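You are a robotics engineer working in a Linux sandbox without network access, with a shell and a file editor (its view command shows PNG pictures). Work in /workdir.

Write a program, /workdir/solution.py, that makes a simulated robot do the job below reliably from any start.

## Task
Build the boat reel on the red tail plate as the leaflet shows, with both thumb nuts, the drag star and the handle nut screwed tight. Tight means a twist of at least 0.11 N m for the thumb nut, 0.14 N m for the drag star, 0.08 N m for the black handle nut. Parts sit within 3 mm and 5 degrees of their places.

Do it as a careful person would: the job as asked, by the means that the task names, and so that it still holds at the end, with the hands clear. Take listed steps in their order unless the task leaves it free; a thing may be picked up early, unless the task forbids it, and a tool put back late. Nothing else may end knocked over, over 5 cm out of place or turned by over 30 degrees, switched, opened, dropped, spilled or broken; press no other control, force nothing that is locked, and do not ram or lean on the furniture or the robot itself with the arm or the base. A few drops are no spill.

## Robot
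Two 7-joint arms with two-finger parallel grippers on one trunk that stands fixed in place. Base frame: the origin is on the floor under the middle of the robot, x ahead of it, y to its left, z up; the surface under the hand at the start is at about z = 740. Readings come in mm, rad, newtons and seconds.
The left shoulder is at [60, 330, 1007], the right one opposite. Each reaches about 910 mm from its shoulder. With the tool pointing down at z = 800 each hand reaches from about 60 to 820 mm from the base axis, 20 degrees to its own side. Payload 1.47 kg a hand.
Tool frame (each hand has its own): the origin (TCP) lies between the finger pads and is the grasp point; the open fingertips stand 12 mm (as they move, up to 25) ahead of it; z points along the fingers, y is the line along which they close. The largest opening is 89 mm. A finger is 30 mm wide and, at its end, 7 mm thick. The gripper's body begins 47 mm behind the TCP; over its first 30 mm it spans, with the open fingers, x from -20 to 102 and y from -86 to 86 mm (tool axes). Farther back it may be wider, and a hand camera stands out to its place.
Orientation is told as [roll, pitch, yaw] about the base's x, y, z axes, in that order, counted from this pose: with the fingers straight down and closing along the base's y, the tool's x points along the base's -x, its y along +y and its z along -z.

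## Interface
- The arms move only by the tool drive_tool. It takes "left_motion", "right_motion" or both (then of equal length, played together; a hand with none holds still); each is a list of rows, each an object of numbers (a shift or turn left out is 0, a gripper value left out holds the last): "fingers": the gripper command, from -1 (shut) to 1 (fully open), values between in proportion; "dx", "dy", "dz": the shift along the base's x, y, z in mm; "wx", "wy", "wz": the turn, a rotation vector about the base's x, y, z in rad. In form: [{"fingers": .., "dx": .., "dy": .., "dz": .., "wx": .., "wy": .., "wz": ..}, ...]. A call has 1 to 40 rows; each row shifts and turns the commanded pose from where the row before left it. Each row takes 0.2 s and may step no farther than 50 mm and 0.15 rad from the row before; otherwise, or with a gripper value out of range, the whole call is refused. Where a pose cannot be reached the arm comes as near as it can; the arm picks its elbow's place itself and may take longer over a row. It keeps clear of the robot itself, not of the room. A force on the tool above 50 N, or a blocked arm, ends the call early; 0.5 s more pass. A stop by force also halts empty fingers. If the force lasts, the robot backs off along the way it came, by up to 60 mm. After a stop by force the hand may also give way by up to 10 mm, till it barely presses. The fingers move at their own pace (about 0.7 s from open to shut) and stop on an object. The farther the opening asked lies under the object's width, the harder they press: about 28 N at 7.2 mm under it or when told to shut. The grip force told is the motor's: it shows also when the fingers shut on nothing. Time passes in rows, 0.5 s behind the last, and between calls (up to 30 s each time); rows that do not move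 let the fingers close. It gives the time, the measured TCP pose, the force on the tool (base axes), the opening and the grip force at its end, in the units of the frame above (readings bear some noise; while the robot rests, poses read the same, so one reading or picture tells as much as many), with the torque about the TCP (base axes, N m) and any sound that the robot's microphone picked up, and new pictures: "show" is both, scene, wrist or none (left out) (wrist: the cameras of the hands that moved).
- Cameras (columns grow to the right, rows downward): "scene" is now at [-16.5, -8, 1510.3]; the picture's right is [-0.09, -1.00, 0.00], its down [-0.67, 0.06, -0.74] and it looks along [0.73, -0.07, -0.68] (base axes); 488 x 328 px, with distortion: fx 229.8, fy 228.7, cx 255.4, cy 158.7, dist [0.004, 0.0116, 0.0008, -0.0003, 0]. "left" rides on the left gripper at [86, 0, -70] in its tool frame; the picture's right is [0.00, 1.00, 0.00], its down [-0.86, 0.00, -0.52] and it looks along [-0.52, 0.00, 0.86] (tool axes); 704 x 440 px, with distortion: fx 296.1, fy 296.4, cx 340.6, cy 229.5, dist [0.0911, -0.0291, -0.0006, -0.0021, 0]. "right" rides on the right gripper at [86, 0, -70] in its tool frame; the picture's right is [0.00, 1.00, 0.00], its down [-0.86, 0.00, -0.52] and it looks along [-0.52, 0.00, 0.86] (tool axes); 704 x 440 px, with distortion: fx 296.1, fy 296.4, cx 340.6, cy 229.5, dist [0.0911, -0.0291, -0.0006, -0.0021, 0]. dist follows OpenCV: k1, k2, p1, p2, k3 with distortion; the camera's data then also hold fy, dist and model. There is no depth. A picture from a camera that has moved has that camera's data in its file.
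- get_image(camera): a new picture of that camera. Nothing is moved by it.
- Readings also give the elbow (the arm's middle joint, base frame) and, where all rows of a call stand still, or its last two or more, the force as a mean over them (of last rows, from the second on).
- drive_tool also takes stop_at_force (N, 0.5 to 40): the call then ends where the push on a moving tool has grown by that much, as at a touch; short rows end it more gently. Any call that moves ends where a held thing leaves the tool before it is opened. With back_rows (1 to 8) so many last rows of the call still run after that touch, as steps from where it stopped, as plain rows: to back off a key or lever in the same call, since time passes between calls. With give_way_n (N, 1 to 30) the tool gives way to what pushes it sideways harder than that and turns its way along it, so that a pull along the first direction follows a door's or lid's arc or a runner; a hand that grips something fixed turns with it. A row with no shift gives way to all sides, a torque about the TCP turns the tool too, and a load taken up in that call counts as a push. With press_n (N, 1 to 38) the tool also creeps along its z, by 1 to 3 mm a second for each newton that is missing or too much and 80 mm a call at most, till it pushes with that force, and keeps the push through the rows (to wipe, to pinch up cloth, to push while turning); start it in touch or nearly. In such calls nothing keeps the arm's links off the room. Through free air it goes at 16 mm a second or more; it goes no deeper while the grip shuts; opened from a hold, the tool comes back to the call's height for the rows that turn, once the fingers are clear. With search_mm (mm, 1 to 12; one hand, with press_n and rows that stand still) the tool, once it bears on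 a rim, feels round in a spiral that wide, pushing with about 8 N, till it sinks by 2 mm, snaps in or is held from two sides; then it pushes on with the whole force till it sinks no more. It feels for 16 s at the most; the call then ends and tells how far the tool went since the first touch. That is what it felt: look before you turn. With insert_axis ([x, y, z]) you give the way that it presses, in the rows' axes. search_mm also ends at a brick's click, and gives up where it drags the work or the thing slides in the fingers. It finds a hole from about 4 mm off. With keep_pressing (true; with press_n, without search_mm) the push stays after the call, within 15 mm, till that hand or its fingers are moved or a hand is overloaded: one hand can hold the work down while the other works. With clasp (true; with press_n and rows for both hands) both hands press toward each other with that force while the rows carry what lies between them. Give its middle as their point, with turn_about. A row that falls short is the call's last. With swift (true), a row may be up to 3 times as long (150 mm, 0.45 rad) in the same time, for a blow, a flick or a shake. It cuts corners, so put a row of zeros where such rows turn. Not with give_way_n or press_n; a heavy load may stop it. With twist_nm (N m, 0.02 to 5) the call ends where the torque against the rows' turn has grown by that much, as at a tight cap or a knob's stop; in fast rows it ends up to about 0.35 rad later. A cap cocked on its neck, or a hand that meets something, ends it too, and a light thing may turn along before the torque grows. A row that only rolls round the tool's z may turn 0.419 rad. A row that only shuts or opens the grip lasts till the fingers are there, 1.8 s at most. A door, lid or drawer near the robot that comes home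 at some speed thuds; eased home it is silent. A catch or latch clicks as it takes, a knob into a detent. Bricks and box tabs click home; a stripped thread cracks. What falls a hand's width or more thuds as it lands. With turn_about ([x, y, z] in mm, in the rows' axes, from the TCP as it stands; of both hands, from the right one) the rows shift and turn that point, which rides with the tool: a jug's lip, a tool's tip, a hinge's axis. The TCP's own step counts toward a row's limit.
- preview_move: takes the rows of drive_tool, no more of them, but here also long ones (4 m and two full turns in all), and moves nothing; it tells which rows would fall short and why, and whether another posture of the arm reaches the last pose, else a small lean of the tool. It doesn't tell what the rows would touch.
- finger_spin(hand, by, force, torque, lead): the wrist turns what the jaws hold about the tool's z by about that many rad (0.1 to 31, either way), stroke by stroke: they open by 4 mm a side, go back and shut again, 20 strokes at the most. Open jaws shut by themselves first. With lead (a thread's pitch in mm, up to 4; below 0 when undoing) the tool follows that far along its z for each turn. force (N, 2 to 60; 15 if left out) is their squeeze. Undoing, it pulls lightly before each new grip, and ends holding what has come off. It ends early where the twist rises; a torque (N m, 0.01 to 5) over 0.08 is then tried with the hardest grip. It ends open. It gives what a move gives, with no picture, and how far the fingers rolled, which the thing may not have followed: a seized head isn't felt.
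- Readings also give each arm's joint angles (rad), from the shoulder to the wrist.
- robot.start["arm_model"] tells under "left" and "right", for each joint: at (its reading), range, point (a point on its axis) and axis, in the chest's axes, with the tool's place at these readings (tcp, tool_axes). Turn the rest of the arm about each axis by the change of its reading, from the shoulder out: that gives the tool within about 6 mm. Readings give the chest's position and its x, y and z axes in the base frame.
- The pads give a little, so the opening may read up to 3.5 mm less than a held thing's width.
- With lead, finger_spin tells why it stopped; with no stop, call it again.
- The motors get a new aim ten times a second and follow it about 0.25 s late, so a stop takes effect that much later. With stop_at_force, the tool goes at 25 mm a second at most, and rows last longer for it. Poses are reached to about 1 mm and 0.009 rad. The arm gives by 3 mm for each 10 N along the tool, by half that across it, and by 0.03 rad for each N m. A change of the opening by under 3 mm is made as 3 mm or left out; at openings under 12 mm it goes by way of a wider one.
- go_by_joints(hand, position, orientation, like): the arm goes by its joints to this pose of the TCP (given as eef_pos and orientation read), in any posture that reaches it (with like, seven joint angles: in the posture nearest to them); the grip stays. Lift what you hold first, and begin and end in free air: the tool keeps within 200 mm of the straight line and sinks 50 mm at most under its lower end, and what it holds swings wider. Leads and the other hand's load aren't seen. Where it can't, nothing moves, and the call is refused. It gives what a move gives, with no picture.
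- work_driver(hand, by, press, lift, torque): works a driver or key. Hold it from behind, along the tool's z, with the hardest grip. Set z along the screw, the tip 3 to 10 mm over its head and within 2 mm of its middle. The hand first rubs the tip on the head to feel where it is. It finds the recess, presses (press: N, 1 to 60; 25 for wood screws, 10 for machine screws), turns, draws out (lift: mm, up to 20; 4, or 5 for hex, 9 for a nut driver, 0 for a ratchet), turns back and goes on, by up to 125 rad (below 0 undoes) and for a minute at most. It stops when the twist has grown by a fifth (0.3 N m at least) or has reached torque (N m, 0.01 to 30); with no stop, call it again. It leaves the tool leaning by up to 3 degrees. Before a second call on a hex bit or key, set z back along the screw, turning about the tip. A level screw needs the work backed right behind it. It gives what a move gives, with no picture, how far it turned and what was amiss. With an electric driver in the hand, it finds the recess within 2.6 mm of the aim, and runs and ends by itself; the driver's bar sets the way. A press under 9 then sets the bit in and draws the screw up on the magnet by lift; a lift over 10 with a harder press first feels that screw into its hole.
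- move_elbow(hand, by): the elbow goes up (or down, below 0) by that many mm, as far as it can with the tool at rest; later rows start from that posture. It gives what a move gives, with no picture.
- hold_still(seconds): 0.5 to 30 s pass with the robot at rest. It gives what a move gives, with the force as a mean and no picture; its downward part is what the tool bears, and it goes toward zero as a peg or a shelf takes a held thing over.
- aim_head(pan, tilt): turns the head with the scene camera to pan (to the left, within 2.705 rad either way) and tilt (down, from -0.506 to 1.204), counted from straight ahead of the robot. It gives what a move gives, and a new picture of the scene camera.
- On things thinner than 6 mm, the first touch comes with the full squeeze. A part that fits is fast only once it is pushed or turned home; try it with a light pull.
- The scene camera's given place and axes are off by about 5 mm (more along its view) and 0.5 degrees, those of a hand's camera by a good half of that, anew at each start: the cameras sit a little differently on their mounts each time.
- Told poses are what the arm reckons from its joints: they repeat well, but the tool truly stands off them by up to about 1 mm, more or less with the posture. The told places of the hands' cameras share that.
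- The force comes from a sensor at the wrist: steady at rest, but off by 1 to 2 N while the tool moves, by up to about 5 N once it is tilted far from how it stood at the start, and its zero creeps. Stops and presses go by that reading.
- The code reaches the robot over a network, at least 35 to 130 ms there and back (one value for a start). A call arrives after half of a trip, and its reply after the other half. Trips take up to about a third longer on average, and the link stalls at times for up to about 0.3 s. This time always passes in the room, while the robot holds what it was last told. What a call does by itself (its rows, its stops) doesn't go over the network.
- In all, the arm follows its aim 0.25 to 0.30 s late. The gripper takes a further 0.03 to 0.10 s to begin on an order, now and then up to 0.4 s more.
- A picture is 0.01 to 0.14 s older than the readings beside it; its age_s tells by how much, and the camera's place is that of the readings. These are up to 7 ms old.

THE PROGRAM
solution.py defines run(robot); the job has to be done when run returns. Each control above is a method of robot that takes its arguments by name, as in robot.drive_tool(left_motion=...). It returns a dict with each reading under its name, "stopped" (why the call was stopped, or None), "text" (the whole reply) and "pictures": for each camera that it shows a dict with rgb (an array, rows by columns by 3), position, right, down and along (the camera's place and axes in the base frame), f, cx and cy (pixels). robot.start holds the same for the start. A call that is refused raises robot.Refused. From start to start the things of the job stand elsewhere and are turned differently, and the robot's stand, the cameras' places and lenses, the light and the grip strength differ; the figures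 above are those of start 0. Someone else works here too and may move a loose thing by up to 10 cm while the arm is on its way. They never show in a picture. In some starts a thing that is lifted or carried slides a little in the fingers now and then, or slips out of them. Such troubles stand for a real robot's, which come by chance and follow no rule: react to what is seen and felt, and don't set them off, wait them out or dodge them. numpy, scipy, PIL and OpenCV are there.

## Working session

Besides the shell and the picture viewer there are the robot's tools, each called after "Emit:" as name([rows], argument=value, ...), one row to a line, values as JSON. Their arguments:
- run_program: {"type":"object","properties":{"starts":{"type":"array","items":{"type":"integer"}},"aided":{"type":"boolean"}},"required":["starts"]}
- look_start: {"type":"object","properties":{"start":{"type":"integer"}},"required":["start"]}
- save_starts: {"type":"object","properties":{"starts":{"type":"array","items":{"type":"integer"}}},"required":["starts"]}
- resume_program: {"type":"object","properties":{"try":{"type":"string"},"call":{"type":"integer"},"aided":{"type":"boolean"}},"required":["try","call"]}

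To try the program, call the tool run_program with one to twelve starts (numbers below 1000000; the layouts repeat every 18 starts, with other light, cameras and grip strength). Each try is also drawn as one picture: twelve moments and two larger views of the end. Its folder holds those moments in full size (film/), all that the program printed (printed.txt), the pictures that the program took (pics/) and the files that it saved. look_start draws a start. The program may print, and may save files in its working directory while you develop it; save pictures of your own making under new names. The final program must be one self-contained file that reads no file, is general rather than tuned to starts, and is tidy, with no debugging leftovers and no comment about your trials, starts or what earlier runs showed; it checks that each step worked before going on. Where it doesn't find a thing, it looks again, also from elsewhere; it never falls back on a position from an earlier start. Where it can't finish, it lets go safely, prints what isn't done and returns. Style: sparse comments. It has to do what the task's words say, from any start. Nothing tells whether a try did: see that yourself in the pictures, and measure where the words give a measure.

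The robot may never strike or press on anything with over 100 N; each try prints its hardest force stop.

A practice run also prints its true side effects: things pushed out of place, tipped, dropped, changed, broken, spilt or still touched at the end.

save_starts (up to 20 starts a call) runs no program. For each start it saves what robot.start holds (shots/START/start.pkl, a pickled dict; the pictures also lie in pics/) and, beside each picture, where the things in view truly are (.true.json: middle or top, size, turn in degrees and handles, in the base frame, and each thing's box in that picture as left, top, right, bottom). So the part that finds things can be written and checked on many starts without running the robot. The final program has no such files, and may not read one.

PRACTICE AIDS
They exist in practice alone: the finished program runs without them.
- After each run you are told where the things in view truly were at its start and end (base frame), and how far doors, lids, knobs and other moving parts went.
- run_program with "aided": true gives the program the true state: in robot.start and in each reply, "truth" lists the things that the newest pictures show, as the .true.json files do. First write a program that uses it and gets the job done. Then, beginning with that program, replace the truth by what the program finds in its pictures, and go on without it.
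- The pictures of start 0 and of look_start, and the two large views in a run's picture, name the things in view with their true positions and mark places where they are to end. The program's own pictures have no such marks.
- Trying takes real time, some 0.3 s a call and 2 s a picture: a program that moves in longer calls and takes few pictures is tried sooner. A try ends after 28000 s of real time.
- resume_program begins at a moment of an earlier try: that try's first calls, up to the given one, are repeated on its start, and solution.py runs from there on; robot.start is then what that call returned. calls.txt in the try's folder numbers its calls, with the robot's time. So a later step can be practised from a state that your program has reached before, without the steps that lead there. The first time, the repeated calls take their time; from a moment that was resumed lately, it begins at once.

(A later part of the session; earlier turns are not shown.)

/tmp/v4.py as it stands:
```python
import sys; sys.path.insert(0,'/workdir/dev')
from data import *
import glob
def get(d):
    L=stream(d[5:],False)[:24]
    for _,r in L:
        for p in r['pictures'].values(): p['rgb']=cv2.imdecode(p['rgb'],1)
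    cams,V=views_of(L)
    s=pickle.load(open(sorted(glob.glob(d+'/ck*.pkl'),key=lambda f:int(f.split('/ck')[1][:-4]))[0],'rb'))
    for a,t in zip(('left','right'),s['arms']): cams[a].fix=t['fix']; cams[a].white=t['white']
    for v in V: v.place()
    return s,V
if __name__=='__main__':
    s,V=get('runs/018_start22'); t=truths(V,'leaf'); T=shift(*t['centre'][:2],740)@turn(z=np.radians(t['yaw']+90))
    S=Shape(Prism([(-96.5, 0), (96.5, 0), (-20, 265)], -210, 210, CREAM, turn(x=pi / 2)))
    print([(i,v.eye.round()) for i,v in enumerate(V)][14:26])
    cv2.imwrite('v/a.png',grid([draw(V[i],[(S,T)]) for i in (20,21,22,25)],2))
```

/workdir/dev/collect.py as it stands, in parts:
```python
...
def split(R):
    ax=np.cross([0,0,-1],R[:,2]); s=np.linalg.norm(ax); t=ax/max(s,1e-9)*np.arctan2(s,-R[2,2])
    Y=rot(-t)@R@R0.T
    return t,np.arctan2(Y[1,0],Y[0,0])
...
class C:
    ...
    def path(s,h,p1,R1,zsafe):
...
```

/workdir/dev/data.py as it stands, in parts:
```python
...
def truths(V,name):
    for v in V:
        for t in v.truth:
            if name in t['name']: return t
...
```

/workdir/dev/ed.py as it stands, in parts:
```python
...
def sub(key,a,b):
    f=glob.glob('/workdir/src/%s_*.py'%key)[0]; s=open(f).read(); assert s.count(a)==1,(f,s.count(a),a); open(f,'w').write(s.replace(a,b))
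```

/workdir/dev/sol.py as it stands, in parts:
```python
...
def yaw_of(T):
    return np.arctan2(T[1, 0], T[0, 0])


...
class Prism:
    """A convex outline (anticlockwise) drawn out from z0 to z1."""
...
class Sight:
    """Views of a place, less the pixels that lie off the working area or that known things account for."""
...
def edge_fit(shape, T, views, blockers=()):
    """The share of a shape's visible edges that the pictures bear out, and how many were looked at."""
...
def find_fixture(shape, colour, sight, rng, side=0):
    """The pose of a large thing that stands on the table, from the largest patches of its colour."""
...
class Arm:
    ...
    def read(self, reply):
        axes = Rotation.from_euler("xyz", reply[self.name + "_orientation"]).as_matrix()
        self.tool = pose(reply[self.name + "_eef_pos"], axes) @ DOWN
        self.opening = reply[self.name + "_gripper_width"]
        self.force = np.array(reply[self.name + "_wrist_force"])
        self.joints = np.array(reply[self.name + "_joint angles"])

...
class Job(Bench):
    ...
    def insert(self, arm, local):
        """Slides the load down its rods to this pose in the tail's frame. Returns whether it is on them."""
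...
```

View /workdir/v/a.png

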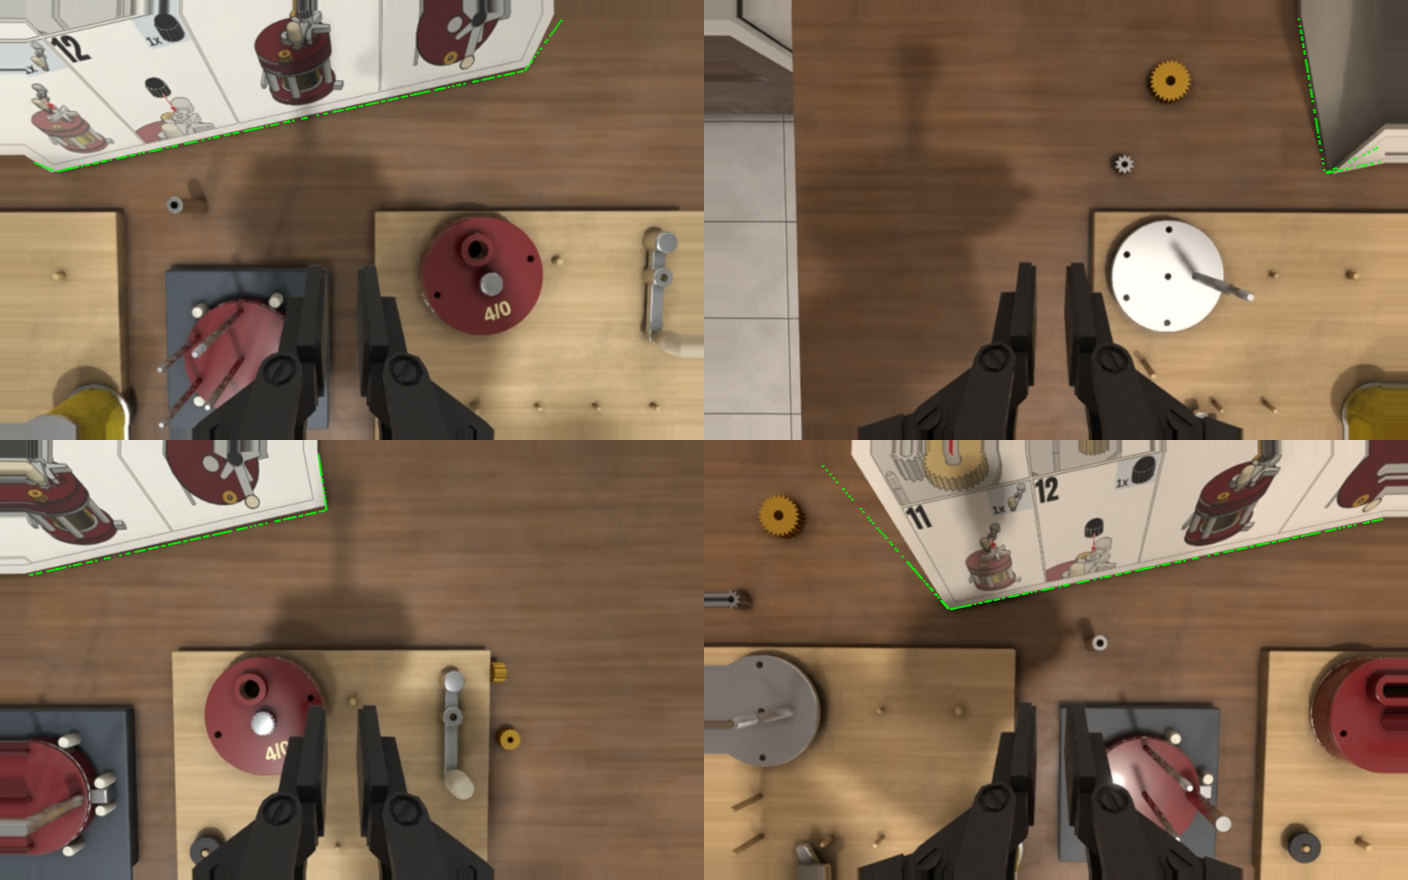

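```bash
cd /workdir; cat dev/ed.py; python3 - <<'E'
import sys; sys.path.insert(0,'dev')
from ed import sub
sub('b',"Prism([(-76, 0), (76, 0), (0, 265)], -210, 210, CREAM","Prism([(-96.5, 0), (96.5, 0), (0, 265)], -210, 210, CREAM")
sub('b',"Prism([(-81, 0), (95, 0), (10, 300), (-5, 300)], -216, 216, CREAM","Prism([(-101, 0), (101, 0), (5, 275), (-5, 275)], -216, 216, CREAM")
E
cat > /tmp/v5.py <<'E'
import sys; sys.path.insert(0,'/workdir/dev'); sys.path.insert(0,'/tmp')
from v4 import *
TR={}
for d in sorted(glob.glob('runs/018*')):
    s,V=get(d); t=truths(V,'leaf'); W=V[2:26]; d_=s['d']
    out=[]
    for seed in (0,1):
        T=find_fixture(LEAFLET,CREAM,Sight(W,d_['area'],[(JIG,d_['jig']),(TAIL,d_['tail'])]),np.random.default_rng(seed))
        out.append('%s %.1f e%.2f'%(T[:2,3].round(1),np.degrees(yaw_of(T)),edge_fit(LEAFLET,T,W)[0]))
    print(d[-2:],*out,t and (t['centre'][:2],t['yaw']+90))
E
python3 /tmp/v5.py
```

```text
import glob
def sub(key,a,b):
    f=glob.glob('/workdir/src/%s_*.py'%key)[0]; s=open(f).read(); assert s.count(a)==1,(f,s.count(a),a); open(f,'w').write(s.replace(a,b))
18 [969.9  15.1] 6.7 e0.61 [969.5  18.2] 6.7 e0.63 ([968.0, 16.0], 6.0)
20 [937.9  16.2] 10.4 e0.78 [937.9  16.2] 10.4 e0.78 ([937.0, 15.0], 10.0)
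21 [996.6  16. ] 3.3 e0.78 [996.6  16. ] 3.3 e0.78 None
22 [934.2 -14.7] 12.4 e0.75 [934.2 -14.7] 12.4 e0.75 ([933.0, -15.0], 12.0)
23 [904.5 -53.7] -3.9 e0.80 [904.6 -53.7] -3.9 e0.80 ([903.0, -53.0], -4.0)
25 [ 927.1 -124.8] 2.6 e0.64 [ 926.6 -114.8] 2.6 e0.71 ([926.0, -115.0], 3.0)
26 [874.  127.7] 2.2 e0.71 [874.  127.7] 2.2 e0.71 None
27 [980.  -20.3] -7.5 e0.76 [980.  -20.3] -7.5 e0.76 ([979.0, -22.0], -8.0)
32 [896.6 -27.9] -1.2 e0.82 [896.6 -27.9] -1.2 e0.82 ([894.0, -28.0], -1.0)
35 [895.6 -40.5] 0.9 e0.83 [895.6 -40.5] 0.9 e0.83 None
```

```bash
cd /workdir; cat > /tmp/sl.py <<'E'
import glob,re
for d in sorted(glob.glob('runs/01[1-8]*/log.txt')):
    L=[l for l in open(d).read().split('\n') if l and l[0].isdigit()]
    for i,l in enumerate(L):
        if 'held thing left' in l:
            print(d[5:-8]); 
            for x in L[i-2:i+1]: print('   ',re.sub(r' M\[.*?\]','',x)[:190])
E
python3 /tmp/sl.py
```

```text
015_start10
    258 600.5 star  {'swift': True} r[589.8 -72.6 903.1|0.005 -0.002 -1.564] F[-0.2 0.4 -0.1] w64.1 g0 
    259 602.0 star   r[589.9 -72.8 903.9|0.007 -0.002 -1.566] F[0.0 -0.1 1.5] w0.0 g18 
    260 603.5 star  {'twist_nm': 0.08, 'swift': True} r[589.5 -73.0 903.9|0.007 -0.002 -2.213] F[0.6 0.2 0.8] w0.0 g18 ['stopped in row 3 (right hand): the held thing left the tool; the commande
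015_start10
    261 604.9 star   r[589.2 -72.9 903.6|0.005 -0.002 -2.213] F[-0.2 0.2 -0.3] w61.9 g0 
    262 606.1 star   r[589.3 -73.0 903.9|0.005 -0.002 -2.213] F[0.0 -0.2 0.6] w0.0 g18 
    263 607.3 star  {'twist_nm': 0.1} r[589.9 -73.1 904.1|0.005 0.000 -2.405] F[-0.3 0.5 -0.9] w0.0 g18 ['stopped in row 4 (right hand): the held thing left the tool; the commanded pose is now t
017_start10
    52 173.7 foot   r[619.7 139.5 807.2|0.000 0.260 -2.602] F[-0.1 0.5 -0.1] w46.8 g24 
    53 176.0 foot   r[620.1 138.8 842.3|0.000 0.260 -2.602] F[-0.5 0.7 -0.6] w46.8 g24 
    54 178.7 foot  {'swift': True} r[591.1 -14.8 895.4|0.000 0.260 -1.572] F[-0.2 0.5 -0.5] w0.0 g17 ['stopped in row 10 (right hand): the held thing left the tool; the commanded pose is now the
018_start18
    142 410.8 main_gear   l[575.6 319.6 767.7|-0.002 0.002 -2.969] F[-0.3 0.4 0.2] w31.5 g24 
    143 413.0 main_gear   l[575.8 319.8 803.0|-0.002 0.002 -2.969] F[-0.3 0.2 0.1] w31.5 g24 
    144 414.6 main_gear  {'swift': True} l[604.2 247.5 860.9|0.000 0.002 2.934] F[0.0 0.3 0.3] w0.0 g19 ['stopped in row 5 (left hand): the held thing left the tool; the commanded pose is now th
018_start22
    304 810.6 thumb_nut   l[439.9 -9.0 770.8|0.047 -0.166 0.536] F[0.2 0.0 0.1] w17.5 g28 
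    305 813.6 thumb_nut   l[439.6 -8.7 805.4|0.047 -0.166 0.536] F[0.4 0.1 -0.1] w17.5 g28 
    306 816.1 thumb_nut  {'swift': True} l[438.7 -6.1 801.8|-0.483 -0.037 1.976] F[-0.3 0.6 0.4] w0.0 g23 ['stopped in row 10 (left hand): the held thing left the tool; the commanded pose is now
018_start22
    643 1503.4 handle_nut   r[520.9 -407.6 768.4|-0.011 -0.052 1.937] F[-0.3 0.2 -0.3] w18.5 g28 
    644 1505.6 handle_nut   r[520.9 -408.0 803.8|-0.011 -0.052 1.937] F[-0.4 -0.2 -0.5] w18.5 g28 
    645 1507.8 handle_nut  {'swift': True} r[574.7 -231.4 881.4|-0.030 -0.009 3.111] F[-0.4 -0.1 -0.5] w0.0 g23 ['stopped in row 9 (right hand): the held thing left the tool; the commanded pose 
018_start26
    180 460.3 spacer   r[554.0 -317.5 770.8|0.003 0.000 -3.116] F[-0.1 0.2 0.7] w14.5 g28 
    181 462.5 spacer   r[554.1 -317.8 806.0|0.002 -0.002 -3.114] F[0.3 0.2 0.0] w14.5 g28 
    182 464.6 spacer  {'swift': True} r[570.6 -146.5 881.1|0.003 0.000 -2.800] F[0.1 0.2 0.0] w0.0 g23 ['stopped in row 7 (right hand): the held thing left the tool; the commanded pose is now th
018_start26
    438 981.4 drag_star   r[782.0 -305.8 766.3|0.000 0.088 -2.485] F[-0.2 0.3 0.3] w53.9 g28 
    439 983.6 drag_star   r[781.9 -305.6 801.9|0.000 0.088 -2.485] F[-0.2 -0.2 -0.4] w53.9 g28 
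    440 985.4 drag_star  {'swift': True} r[764.1 -270.7 845.2|-0.002 0.089 -2.421] F[-0.2 0.2 0.0] w0.0 g20 ['stopped in row 4 (right hand): the held thing left the tool; the commanded pose is n
```

```bash
cd /workdir; wc -l src/*.py dev/*.py; cat src/h_job.py
```

```text
   208 src/a_geometry.py
   100 src/b_models.py
   207 src/c_vision.py
   226 src/d_finding.py
   172 src/e_arms.py
   253 src/f_plans.py
   206 src/g_bench.py
   280 src/h_job.py
    27 dev/a1.py
     5 dev/build.py
    13 dev/cam0.py
   106 dev/collect.py
    31 dev/data.py
    52 dev/dims.py
     3 dev/ed.py
    38 dev/hov.py
     9 dev/load.py
   113 dev/phys.py
    16 dev/prep.py
    31 dev/rec.py
    36 dev/replay.py
    13 dev/scene.py
    13 dev/side.py
  1659 dev/sol.py
     7 dev/up.py
    81 dev/wrap.py
    34 dev/xp.py
  3939 total

# ---------------------------------------------------------------- the job

FIRST_TURN = 1.6


class Job(Bench):
    def build(self):
        if not self.planks:
            self.survey()
        for part in self.parts[len(self.built):]:
            self.fit(part)

    def fit(self, part):
        shunned, placed = [], False
        for _ in range(9):
            if not placed:
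                self.find(part)
            plan, placed = self.plan(part, shunned), False
            if not plan:
                part.pose = None
            elif not self.pick(part, plan):
                shunned.append(plan.start @ plan.grasp)
            elif plan.parks:
                self.set_down(plan.arm, plan.goal)
            elif not self.insert(plan.arm, inv(self.tail) @ plan.goal):
                shunned.append(plan.start @ plan.grasp)
                self.put_aside(plan.arm)
            elif part.thread:
                self.screw(part, plan.arm)
                return self.built.append(part)
            else:
                self.release(plan.arm)
                height = self.height_on_rod(part)
                if height is not None and abs(height) < 2:
                    return self.built.append(part)
                placed = height is not None
        raise Stuck(f"the {part.name} won't go into its place")

    # ------------------------------------------------------------ picking and placing

    def plan(self, part, shunned):
        """The best way straight to the part's seat or, if that is much worse, to a spot where it stands better."""
        room, seat, spot = self.room(part), self.tail @ part.seat, self.free_spot(part)
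        steepest = 25 if part.thread else 60
        direct = plan_move(part, self.choice(), room, partial(to_seat, part, seat, room.near(seat[:3, 3], 330)),
                           np.radians(np.arange(-steepest, steepest + 1, 5)), shunned, 25)
        if direct and (direct.cost < 9 or tilt_of(part.pose) < 0.1 and norm(part.pose[:3, 3] - spot) < 80):
            return direct
        staged = plan_move(part, self.choice(), room, partial(to_table, part, spot, room.near(spot, 330)),
                           np.radians(np.arange(-180, 180, 6)), shunned, direct.cost - 7 if direct else 35)
        if staged:
            staged.parks = True
        return staged or direct

    def pick(self, part, plan):
        """Grasps and lifts the part. Returns whether it is held."""
        arm, opening = plan.arm, part.width + SPARE + 3
        if not self.go(arm, plan.start @ plan.grasp @ shift(z=-BACK), opening, look=True):
            return False
        blockers = self.blockers(part)
        start = refine(part.shape, plan.start, self.views, [1, 1, 0.3, 1e-4, 1e-4, 0.01 if part.spins else 1e-4],
                       blockers, (4, 3))
        share, count = edge_fit(part.shape, start, self.views, blockers)
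        if share < 0.35 and count > 15:
            return False
        goal = start @ plan.grasp
        if self.slide(arm, goal @ shift(z=-22), 5, 5):
            arm.trim()
            self.slide(arm, goal, 2.5, 4)
        error = (inv(arm.tool) @ goal)[:3, 3]
        if norm(error) < 3:
            self.fingers(arm, 0)
            if abs(arm.opening - part.width) < 3.5:
                arm.held, arm.grip, part.pose = part, shift(error[0], 0, error[2]) @ inv(plan.grasp), None
                self.slide(arm, shift(z=35) @ arm.aim, 5)
                return self.holding(arm)
            self.fingers(arm, max(opening, arm.opening + 6))
        self.slide(arm, goal @ shift(z=-BACK), 10)
        return False

    def holding(self, arm):
        """Whether the load is still there; if not, it is to be looked for under the hand."""
        part = arm.held
        if part and abs(arm.opening - part.width) > 4:
            T = arm.tool @ arm.grip
            part.pose, arm.held = shift(z=TABLE + 15 - apply(T, part.shape.centre)[2]) @ T, None
            self.slide(arm, shift(z=30) @ arm.aim, 10)
        return arm.held is not None

    def release(self, arm):
        part, arm.held = arm.held, None
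        part.pose = arm.tool @ arm.grip
        self.fingers(arm, part.width + SPARE)
        self.slide(arm, arm.aim @ shift(z=-BACK), 7, look=True)

    def set_down(self, arm, goal):
        if self.go(arm, shift(z=25) @ goal @ inv(arm.grip), look=True):
            self.refit_grip(arm)
            self.slide(arm, shift(z=25) @ goal @ inv(arm.grip), 5)
            self.slide(arm, shift(z=-1) @ goal @ inv(arm.grip), 2, 3)
            if self.holding(arm):
                self.release(arm)
        elif self.holding(arm):
            self.slide(arm, shift(z=TABLE - arm.aim[2, 3]) @ arm.aim, 4, 3)
            self.release(arm)

    def put_aside(self, arm):
        if self.holding(arm):
            part, spot = arm.held, self.free_spot(arm.held)
            goal = to_table(part, spot, self.room(), arm, arm.tool @ arm.grip, inv(arm.grip))[1]
            self.set_down(arm, shift(*spot) if goal is None else goal)

    def refit_grip(self, arm):
        """Sees how the load sits between the fingers, where it may have slid."""
        part, T = arm.held, arm.tool @ arm.grip
        closing = arm.grip[1, :3]
        frame = T @ shift(*part.grip[:2], np.mean(part.grip[2:])) @ turn(z=np.arctan2(-closing[0], closing[1]))
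        spread = [1.5, 0.3, 0.7, 0.004, 0.015, 0.02 if part.spins else 1e-4]
        best = -np.inf, T
        for slid, tipped in [(0, 0), *itertools.product((0, 3, 6), (0, -0.12, 0.12))]:
            start = frame @ shift(z=-slid) @ turn(y=tipped) @ inv(frame) @ T
            P = refine(part.shape, start, self.views, spread, (), (6, 3, 3), frame)
            share = edge_fit(part.shape, P, self.views)[0] - 0.1 * (best[0] > -np.inf)
            best = max(best, (share, P), key=lambda option: option[0])
            spread[4] = 0.06
            if best[0] > 0.6:
                break
        arm.grip = inv(arm.tool) @ best[1]

    # ------------------------------------------------------------ seating

    def insert(self, arm, local):
        """Slides the load down its rods to this pose in the tail's frame. Returns whether it is on them."""
        part = arm.held
        tip, end = part.tip - local[2, 3], part.thread.travel if part.thread else 0

        def tool(height, nudge=(0, 0)):
            return shift(*nudge, height) @ self.tail @ local @ inv(arm.grip)

        if not self.go(arm, tool(tip + 8), look=True):
            return False
        height, weight = tip + 4, arm.force[2]
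        for trial in range(18):
            if not self.holding(arm):
                return False
            if trial in (0, 1, 2, 9):
                self.refit_grip(arm)
                self.refit_reel(self.views, [(part.shape, arm.tool @ arm.grip)])
            k = max(trial - 1, 0)
            nudge = 0.9 * np.sqrt(k) * np.array([np.cos(2.4 * k), np.sin(2.4 * k)])
            self.slide(arm, tool(height, nudge), 3)
            if height > tip:
                arm.trim()
                self.slide(arm, tool(height - 1, nudge), 3)
            self.slide(arm, tool(end - 2.5, nudge), 1.2, 3.5 if height > tip else min(4 + trial, 9))
            height = (inv(self.tail @ local) @ arm.tool @ arm.grip)[2, 3]
            if part.thread:
                if height < end + 2 and self.bites(arm, weight, height < tip - 2.5):
                    return True
            elif height < 1.7 or trial > 4 and height < tip - 8 and part.spins != 1:
                return self.holding(arm)
            if not self.holding(arm):
                return False
            height += 3.5
            self.slide(arm, tool(height, nudge), 2, look=trial in (0, 1, 8))
        self.slide(arm, tool(tip + 15), 4)
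        return False

    def bites(self, arm, weight, on_rod):
        """Starts a nut on its thread, and tries it with a light pull."""
        axis = (arm.tool @ arm.grip)[:3, 3]
        self.stroke(arm, axis, FIRST_TURN, 0.13, 0.5)
        self.slide(arm, shift(z=3) @ arm.aim, 1)
        if self.holding(arm) and (arm.force[2] < weight - 1.2 or on_rod):
            return self.slide(arm, shift(z=-2.5) @ arm.aim, 1)
        self.stroke(arm, axis, -FIRST_TURN, 0.13)
        return False

    def height_on_rod(self, part):
        """How far above its seat the pictures show a part; None if they don't show it on its rods."""
        views, blockers = list(self.views), self.blockers(part)
        seat = self.tail @ part.seat
        seat = seat @ turn(z=yaw_of(inv(seat) @ part.pose) * (part.spins != 1))
        for _ in range(3):
            options = []
            for height in np.arange(0, (inv(seat) @ part.pose)[2, 3] + 4, 3):
                T = refine(part.shape, shift(z=height) @ seat, views, [0.4, 0.4, 1, 0.01, 0.01, 0.01], blockers, (3,))
                options.append((edge_fit(part.shape, T, views, blockers)[0] + 0.1 * (height == 0), T))
            share, T = max(options, key=lambda option: option[0])
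            height = (inv(seat) @ T)[2, 3]
            if share > 0.55 and (abs(height) < 2 or len(views) > 2):
                part.pose = shift(z=height * (abs(height) >= 2)) @ seat
                return height
            self.view(apply(seat, part.shape.centre), 150, views, but=part)
        part.pose = None
        self.update(views)
        return None

    # ------------------------------------------------------------ screwing

    def stroke(self, arm, axis, angle, step, sink=0, **options):
        """Turns the hand clockwise about an upright axis. Returns the angle that it went."""
        start, before, count = arm.aim, arm.tool, int(abs(angle) / step) + 1
        path = [shift(z=-sink * u) @ about(axis, turn(z=-angle * u)) @ start for u in np.arange(1, count + 1) / count]
        self.drive({arm: path + path[-1:]}, swift=step > 0.14, **options)
        return angle / 2 + wrap(yaw_of(before @ inv(arm.tool)) - angle / 2)

    def screw(self, part, arm):
        """Lets go of a started nut, takes it again for long strokes and screws it home."""
        seat, rise = self.tail @ part.seat, part.tip - part.seat[2, 3] + 8
        yaw = yaw_of(inv(seat) @ arm.tool @ arm.grip)
        part.pose, arm.held = shift(z=part.thread.travel) @ seat @ turn(z=yaw), None
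        self.fingers(arm, part.width + SPARE)
        self.slide(arm, shift(z=rise) @ arm.aim, 6)
        strokes = plan_strokes(part, seat, self.choice(), self.room(part).near(seat[:3, 3], 330))
        if not strokes:
            raise Stuck(f"there is no room to turn the {part.name}")
        arm, grasp, first, last = strokes
        yaw = first - (first - yaw) % part.pace
        if not self.go(arm, shift(z=rise) @ seat @ turn(z=yaw) @ grasp, part.width + SPARE, look=True):
            raise Stuck(f"the {part.name} is out of reach")
        self.refit_reel(self.views, [(part.shape, part.pose)])
        tight = self.run_down(part, arm, grasp, yaw, first, last)
        self.slide(arm, shift(z=rise + 10) @ arm.aim, 6, look=True)
        if not tight:
            raise Stuck(f"the {part.name} doesn't get tight")

    def run_down(self, part, arm, grasp, yaw, first, last):
        """Turns a nut, between these yaws at a stroke, till it bears the twist. Returns whether it does."""
        thread, seat = part.thread, self.tail @ part.seat
        lead = thread.pitch / (2 * pi)
        left, twist, slipped, stopped = thread.travel / lead - FIRST_TURN, thread.least + 0.01, 0, False

        def nut(yaw, left):
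            return shift(z=max(left, 0) * lead) @ seat @ turn(z=yaw)

        self.slide(arm, nut(yaw, left) @ grasp, 2, 4)
        while left > -5 * pi and slipped < 3:
            free = arm.force
            self.fingers(arm, 0)
            if abs(arm.opening - part.width) > 3.5:
                self.fingers(arm, part.width + SPARE)
                return False
            seat[:2, 3] += np.clip(0.08 * (arm.force - free)[:2], -0.5, 0.5)
            angle, slow = yaw - last, stopped or left - (yaw - last) < 0.8 * pi
            angle = self.stroke(arm, seat[:3, 3], angle, 0.05 if slow else 0.28, np.clip(left, 0, angle) * lead,
                                twist_nm=twist if slow else 0.07)
            stopped, bound = bool(self.stopped), arm.force
            left, yaw = left - angle, yaw - angle
            part.pose = nut(yaw, left)
            self.fingers(arm, part.width + SPARE)
            seat[:2, 3] += np.clip(0.05 * (bound - arm.force)[:2], -0.5, 0.5)
            if twist == thread.twist:
                if stopped and angle < 0.35:
                    break
                slipped += angle
            elif stopped and slow and angle < 0.35:
                twist = thread.twist
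            back = (first - yaw) // part.pace * part.pace * (not stopped or yaw - last < 0.9)
            arm.trim()
            self.fly({arm: [nut(yaw + u * back, left) @ grasp for u in np.linspace(0, 1, int(back / 0.36) + 2)]})
            yaw += back
        part.pose = self.tail @ part.seat @ turn(z=yaw)
        return twist == thread.twist

    def finish(self):
        for arm in self.arms:
            self.put_aside(arm)
        self.retire()


def run(robot):
    job = Job(robot)
    try:
        job.build()
        print("The reel is built.")
    except (Stuck, robot.Refused) as reason:
        print(f"Stopped: {reason}. Not fitted:", ", ".join(p.name for p in job.parts if p not in job.built))
    job.finish()
```

```bash
cd /workdir; cat src/g_bench.py
```

```text
# ---------------------------------------------------------------- the bench

NEAR_ROWS = [(540, 0), (600, 0.35), (660, 0.5)]


class Stuck(Exception):
    """A step can't be done."""


class Bench(Rig):
    """The robot with what it knows of the table: it finds the things and moves its hands among them."""

    def __init__(self, robot):
        super().__init__(robot)
        self.rng = np.random.default_rng(0)
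        self.parts, self.built = kit(), []
        self.jig = self.tail = self.leaflet = self.busy = None
        self.planks, self.area = [], ([330, -540], [900, 540])

    def things(self, but=None):
        return [(JIG, self.jig), (TAIL, self.tail), (LEAFLET_ROOM, self.leaflet),
                *[(p.shape, p.pose) for p in self.parts if p is not but and p.pose is not None]]

    def blockers(self, but=None):
        return self.things(but) + self.planks

    def room(self, but=None):
        jig, *things = self.things(but)
        room = Room([jig, *self.planks], things)
        if not self.planks:
            room.heights[:] = 95
        return room

    def choice(self):
        """The arms, each with the cost of bringing it in."""
        return [(arm, 0.7 * (arm is not self.busy)) for arm in self.arms]

    # ------------------------------------------------------------ moving

    def go(self, arm, goal, opening=None, look=False):
        """Takes a hand to the goal through free air, with the other out of the way. Returns whether it got there."""
        if self.busy is not arm:
            self.retire()
        self.busy = arm
        for attempt in range(3):
            path = route(arm, goal, self.room(), opening or arm.opening)
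            if path and self.fly({arm: path}, opening, look):
                error = twist_of(inv(goal) @ arm.tool)
                if norm(error[:3]) < 3 and norm(error[3:]) < 0.03:
                    return True
            if arm.held and abs(arm.opening - arm.held.width) > 4:
                break
            if attempt == 1 or not path:
                self.retire()
                self.busy = arm
        return False

    def retire(self):
        """Sends the working arm home."""
        arm, self.busy = self.busy, None
        if arm:
            path = route(arm, arm.home, self.room(), arm.opening)
            self.fly({arm: path or line(arm.aim, shift(-30, 0, 100) @ arm.aim, 30)})
            if not path or abs(arm.joints[2]) > 0.9 or norm((arm.tool - arm.home)[:3, 3]) > 5:
                self.unwind(arm)

    def view(self, point, distance, views, arms=None, but=None):
        """Adds a view of this point from a new side."""
        eyes = [view.eye for view in views]
        for _ in range(3):
            arm, T = viewpoint(arms or self.choice(), point, distance, self.room(), self.blockers(but), eyes, self.rng)
            if arm and self.go(arm, T, 89, look=True):
                return views.extend(self.views)
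            eyes += [apply(T, EYE)] if arm else []
            distance += 30

    # ------------------------------------------------------------ finding

    def sweep(self, rows, aside=0):
        """Views of the table from above, by both hands, from rows given as the cameras' x and lean."""
        self.retire()
        views = []
        for i, (x, lean) in enumerate(rows):
            for ys in [(420, 80), (250, 250), (80, 420)][::1 if i % 2 == 0 else -1]:
                paths = {}
                for arm, y in zip(self.arms, ys):
                    T = tool_pose((0, 0, 0), (0, -lean, 0), pi)
                    T = shift(*[x, arm.side * y + aside, 1000] - apply(T, EYE)) @ T
                    paths[arm] = line(arm.aim, T, 55, 0.3, arm.winding(T))
                self.fly(paths, 13, look=True)
                views += self.views
        return views

    def clear_hands(self):
        self.fly({arm: line(arm.aim, shift(-60, 0, 40) @ arm.aim, 55) for arm in self.arms})
        self.fly({arm: line(arm.aim, arm.home, 55, 0.3, arm.winding(arm.home)) for arm in self.arms}, 89)
        for arm in self.arms:
            if abs(arm.joints[2]) > 0.9:
                self.unwind(arm)

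    def survey(self):
        """Finds the jig, the leaflet, the boards and the parts, and sets the cameras right on the way."""
        for arm in self.arms:
            self.unwind(arm)
        for aside in (0, 45, -45):
            views = self.sweep(NEAR_ROWS, aside)
            for arm in self.arms:
                arm.camera.balance([view for view in views[:6] if view.camera is arm.camera])
            stand = find_fixture(STAND, SLATE, Sight(views, self.area), self.rng)
            if stand is not None:
                views += self.sweep([(stand[0, 3] + 115, 0.5)], aside)
            self.clear_hands()
            if stand is not None and self.find_fixtures(stand, views):
                return identify(self.parts, Sight(views, self.area, self.things()), self.rng)
        raise Stuck("the jig with the tail plate, its boards and the leaflet can't be found")

    def find_fixtures(self, stand, views):
        place = stand[:3, 3]
        self.area, self.planks = (place[:2] - [345, 620], place[:2] + [330, 620]), []
        near = [view for view, _ in Sight(views, self.area).of(place, 70, 6)]
        self.jig = max((stand @ T for T in yaws(4)), key=lambda T: edge_fit(JIG, T, near)[0])
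        self.tail = self.jig @ shift(z=BOARD)
        self.leaflet = find_fixture(LEAFLET, CREAM, Sight(views, self.area, self.things()[:2]), self.rng)
        if self.leaflet is None:
            return False
        close = []
        for arm in self.arms:
            own = []
            for _ in range(4):
                self.view(place + 40 * UP, 180, own, [(arm, 0)], TAIL)
            close += own
        self.jig, self.tail = calibrate(close, [(JIG, self.jig, [3, 3, 0.3, 0.003, 0.003, 0.02]),
                                                (TAIL, self.tail, [3, 3, 0.3, 0.003, 0.003, 0.03])])
        for view in views:
            view.place()
        if edge_fit(TAIL, self.tail, close, [(JIG, self.jig)])[0] < 0.4:
            return False
        sight = Sight(views, self.area, self.things())
        self.planks = [(shape, find_fixture(shape, PINE, sight, self.rng, side)) for side, shape in PLANKS.items()]
        return all(T is not None for _, T in self.planks)

    def find(self, part):
        """Makes sure of a loose part's pose, searching the whole table again where it has to."""
        for aside in (45, -45, 20, -20, 0):
            if part.pose is None:
                views = self.sweep([*NEAR_ROWS, (self.jig[0, 3] + 115, 0.5)], aside)
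                self.clear_hands()
                loose = [p for p in self.parts if p not in self.built]
                for p in loose:
                    p.pose = None
                identify(loose, Sight(views, self.area, self.things()), self.rng)
            if part.pose is not None and self.inspect(part):
                return
        raise Stuck(f"the {part.name} can't be found")

    def inspect(self, part):
        """Looks closely at where a part should lie. Where it isn't there, looks for it in the same pictures."""
        middle, views = apply(part.pose, part.shape.centre), []
        for count in range(1, 5):
            self.view(middle, 130 + part.shape.radius, views, but=part)
            if count < 2:
                continue
            shown = Sight(views, self.area, self.things(part)).of(middle, part.shape.radius)
            places = middle + self.rng.normal(size=(2400, 3)) * 4
            found = matches(part, shown, places, self.blockers(part), self.rng, 2) if len(shown) > 1 else []
            best = next((match for match in found if match.sound), None)
            if best and (count > 2 or best.upright and not part.blind):
                part.pose = best.pose
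                return True
            if not best and len(shown) > 2:
                break
        part.pose = None
        self.update(views)
        return False

    def update(self, views):
        """Forgets the loose parts that these views speak against, and looks in them for all that are missing."""
        loose = [p for p in self.parts if p not in self.built]
        for part in loose:
            if part.pose is not None and self.absent(part, views):
                part.pose = None
        identify(loose, Sight(views, self.area, self.things()), self.rng)

    def absent(self, part, views):
        T = refine(part.shape, part.pose, views, [2, 2, 0.5, 0.01, 0.01, 0.03], self.blockers(part), (4,))
        share, count = edge_fit(part.shape, T, views, self.blockers(part))
        return share < 0.3 and count > 15

    def refit_reel(self, views, load=()):
        """Follows the tail plate, which has some play in the jig."""
        riders = [(p.shape, p.pose) for p in self.built if p.shape in (SPOOL, BRIDGE, COVER)]
        others = [(p.shape, p.pose) for p in self.built if p.shape not in (SPOOL, BRIDGE, COVER)]
        back = level(TAIL, self.tail, self.jig[2, 3] + BOARD) @ inv(self.tail)
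        T = refine(TAIL, back @ self.tail, views, [1, 1, 0.5, 0.001, 0.001, 0.012], [(JIG, self.jig), *others, *load],
                   (5, 3), riders=[(shape, back @ P) for shape, P in riders])
        for part in self.built:
            part.pose = T @ inv(self.tail) @ part.pose
        self.tail = T

    def free_spot(self, part):
        """A place on the table that both hands reach, with room round it."""
        spots = np.mgrid[390:500:15, -200:201:20, TABLE:TABLE + 1].reshape(3, -1).T
        cloud = self.room(part).cloud[::3, :2]
        gaps = np.array([norm(cloud - spot[:2], axis=1).min() for spot in spots])
        return spots[np.argmax(np.minimum(gaps, 60 + part.shape.radius) - 0.1 * norm(spots[:, :2] - [450, 0], axis=1))]
```

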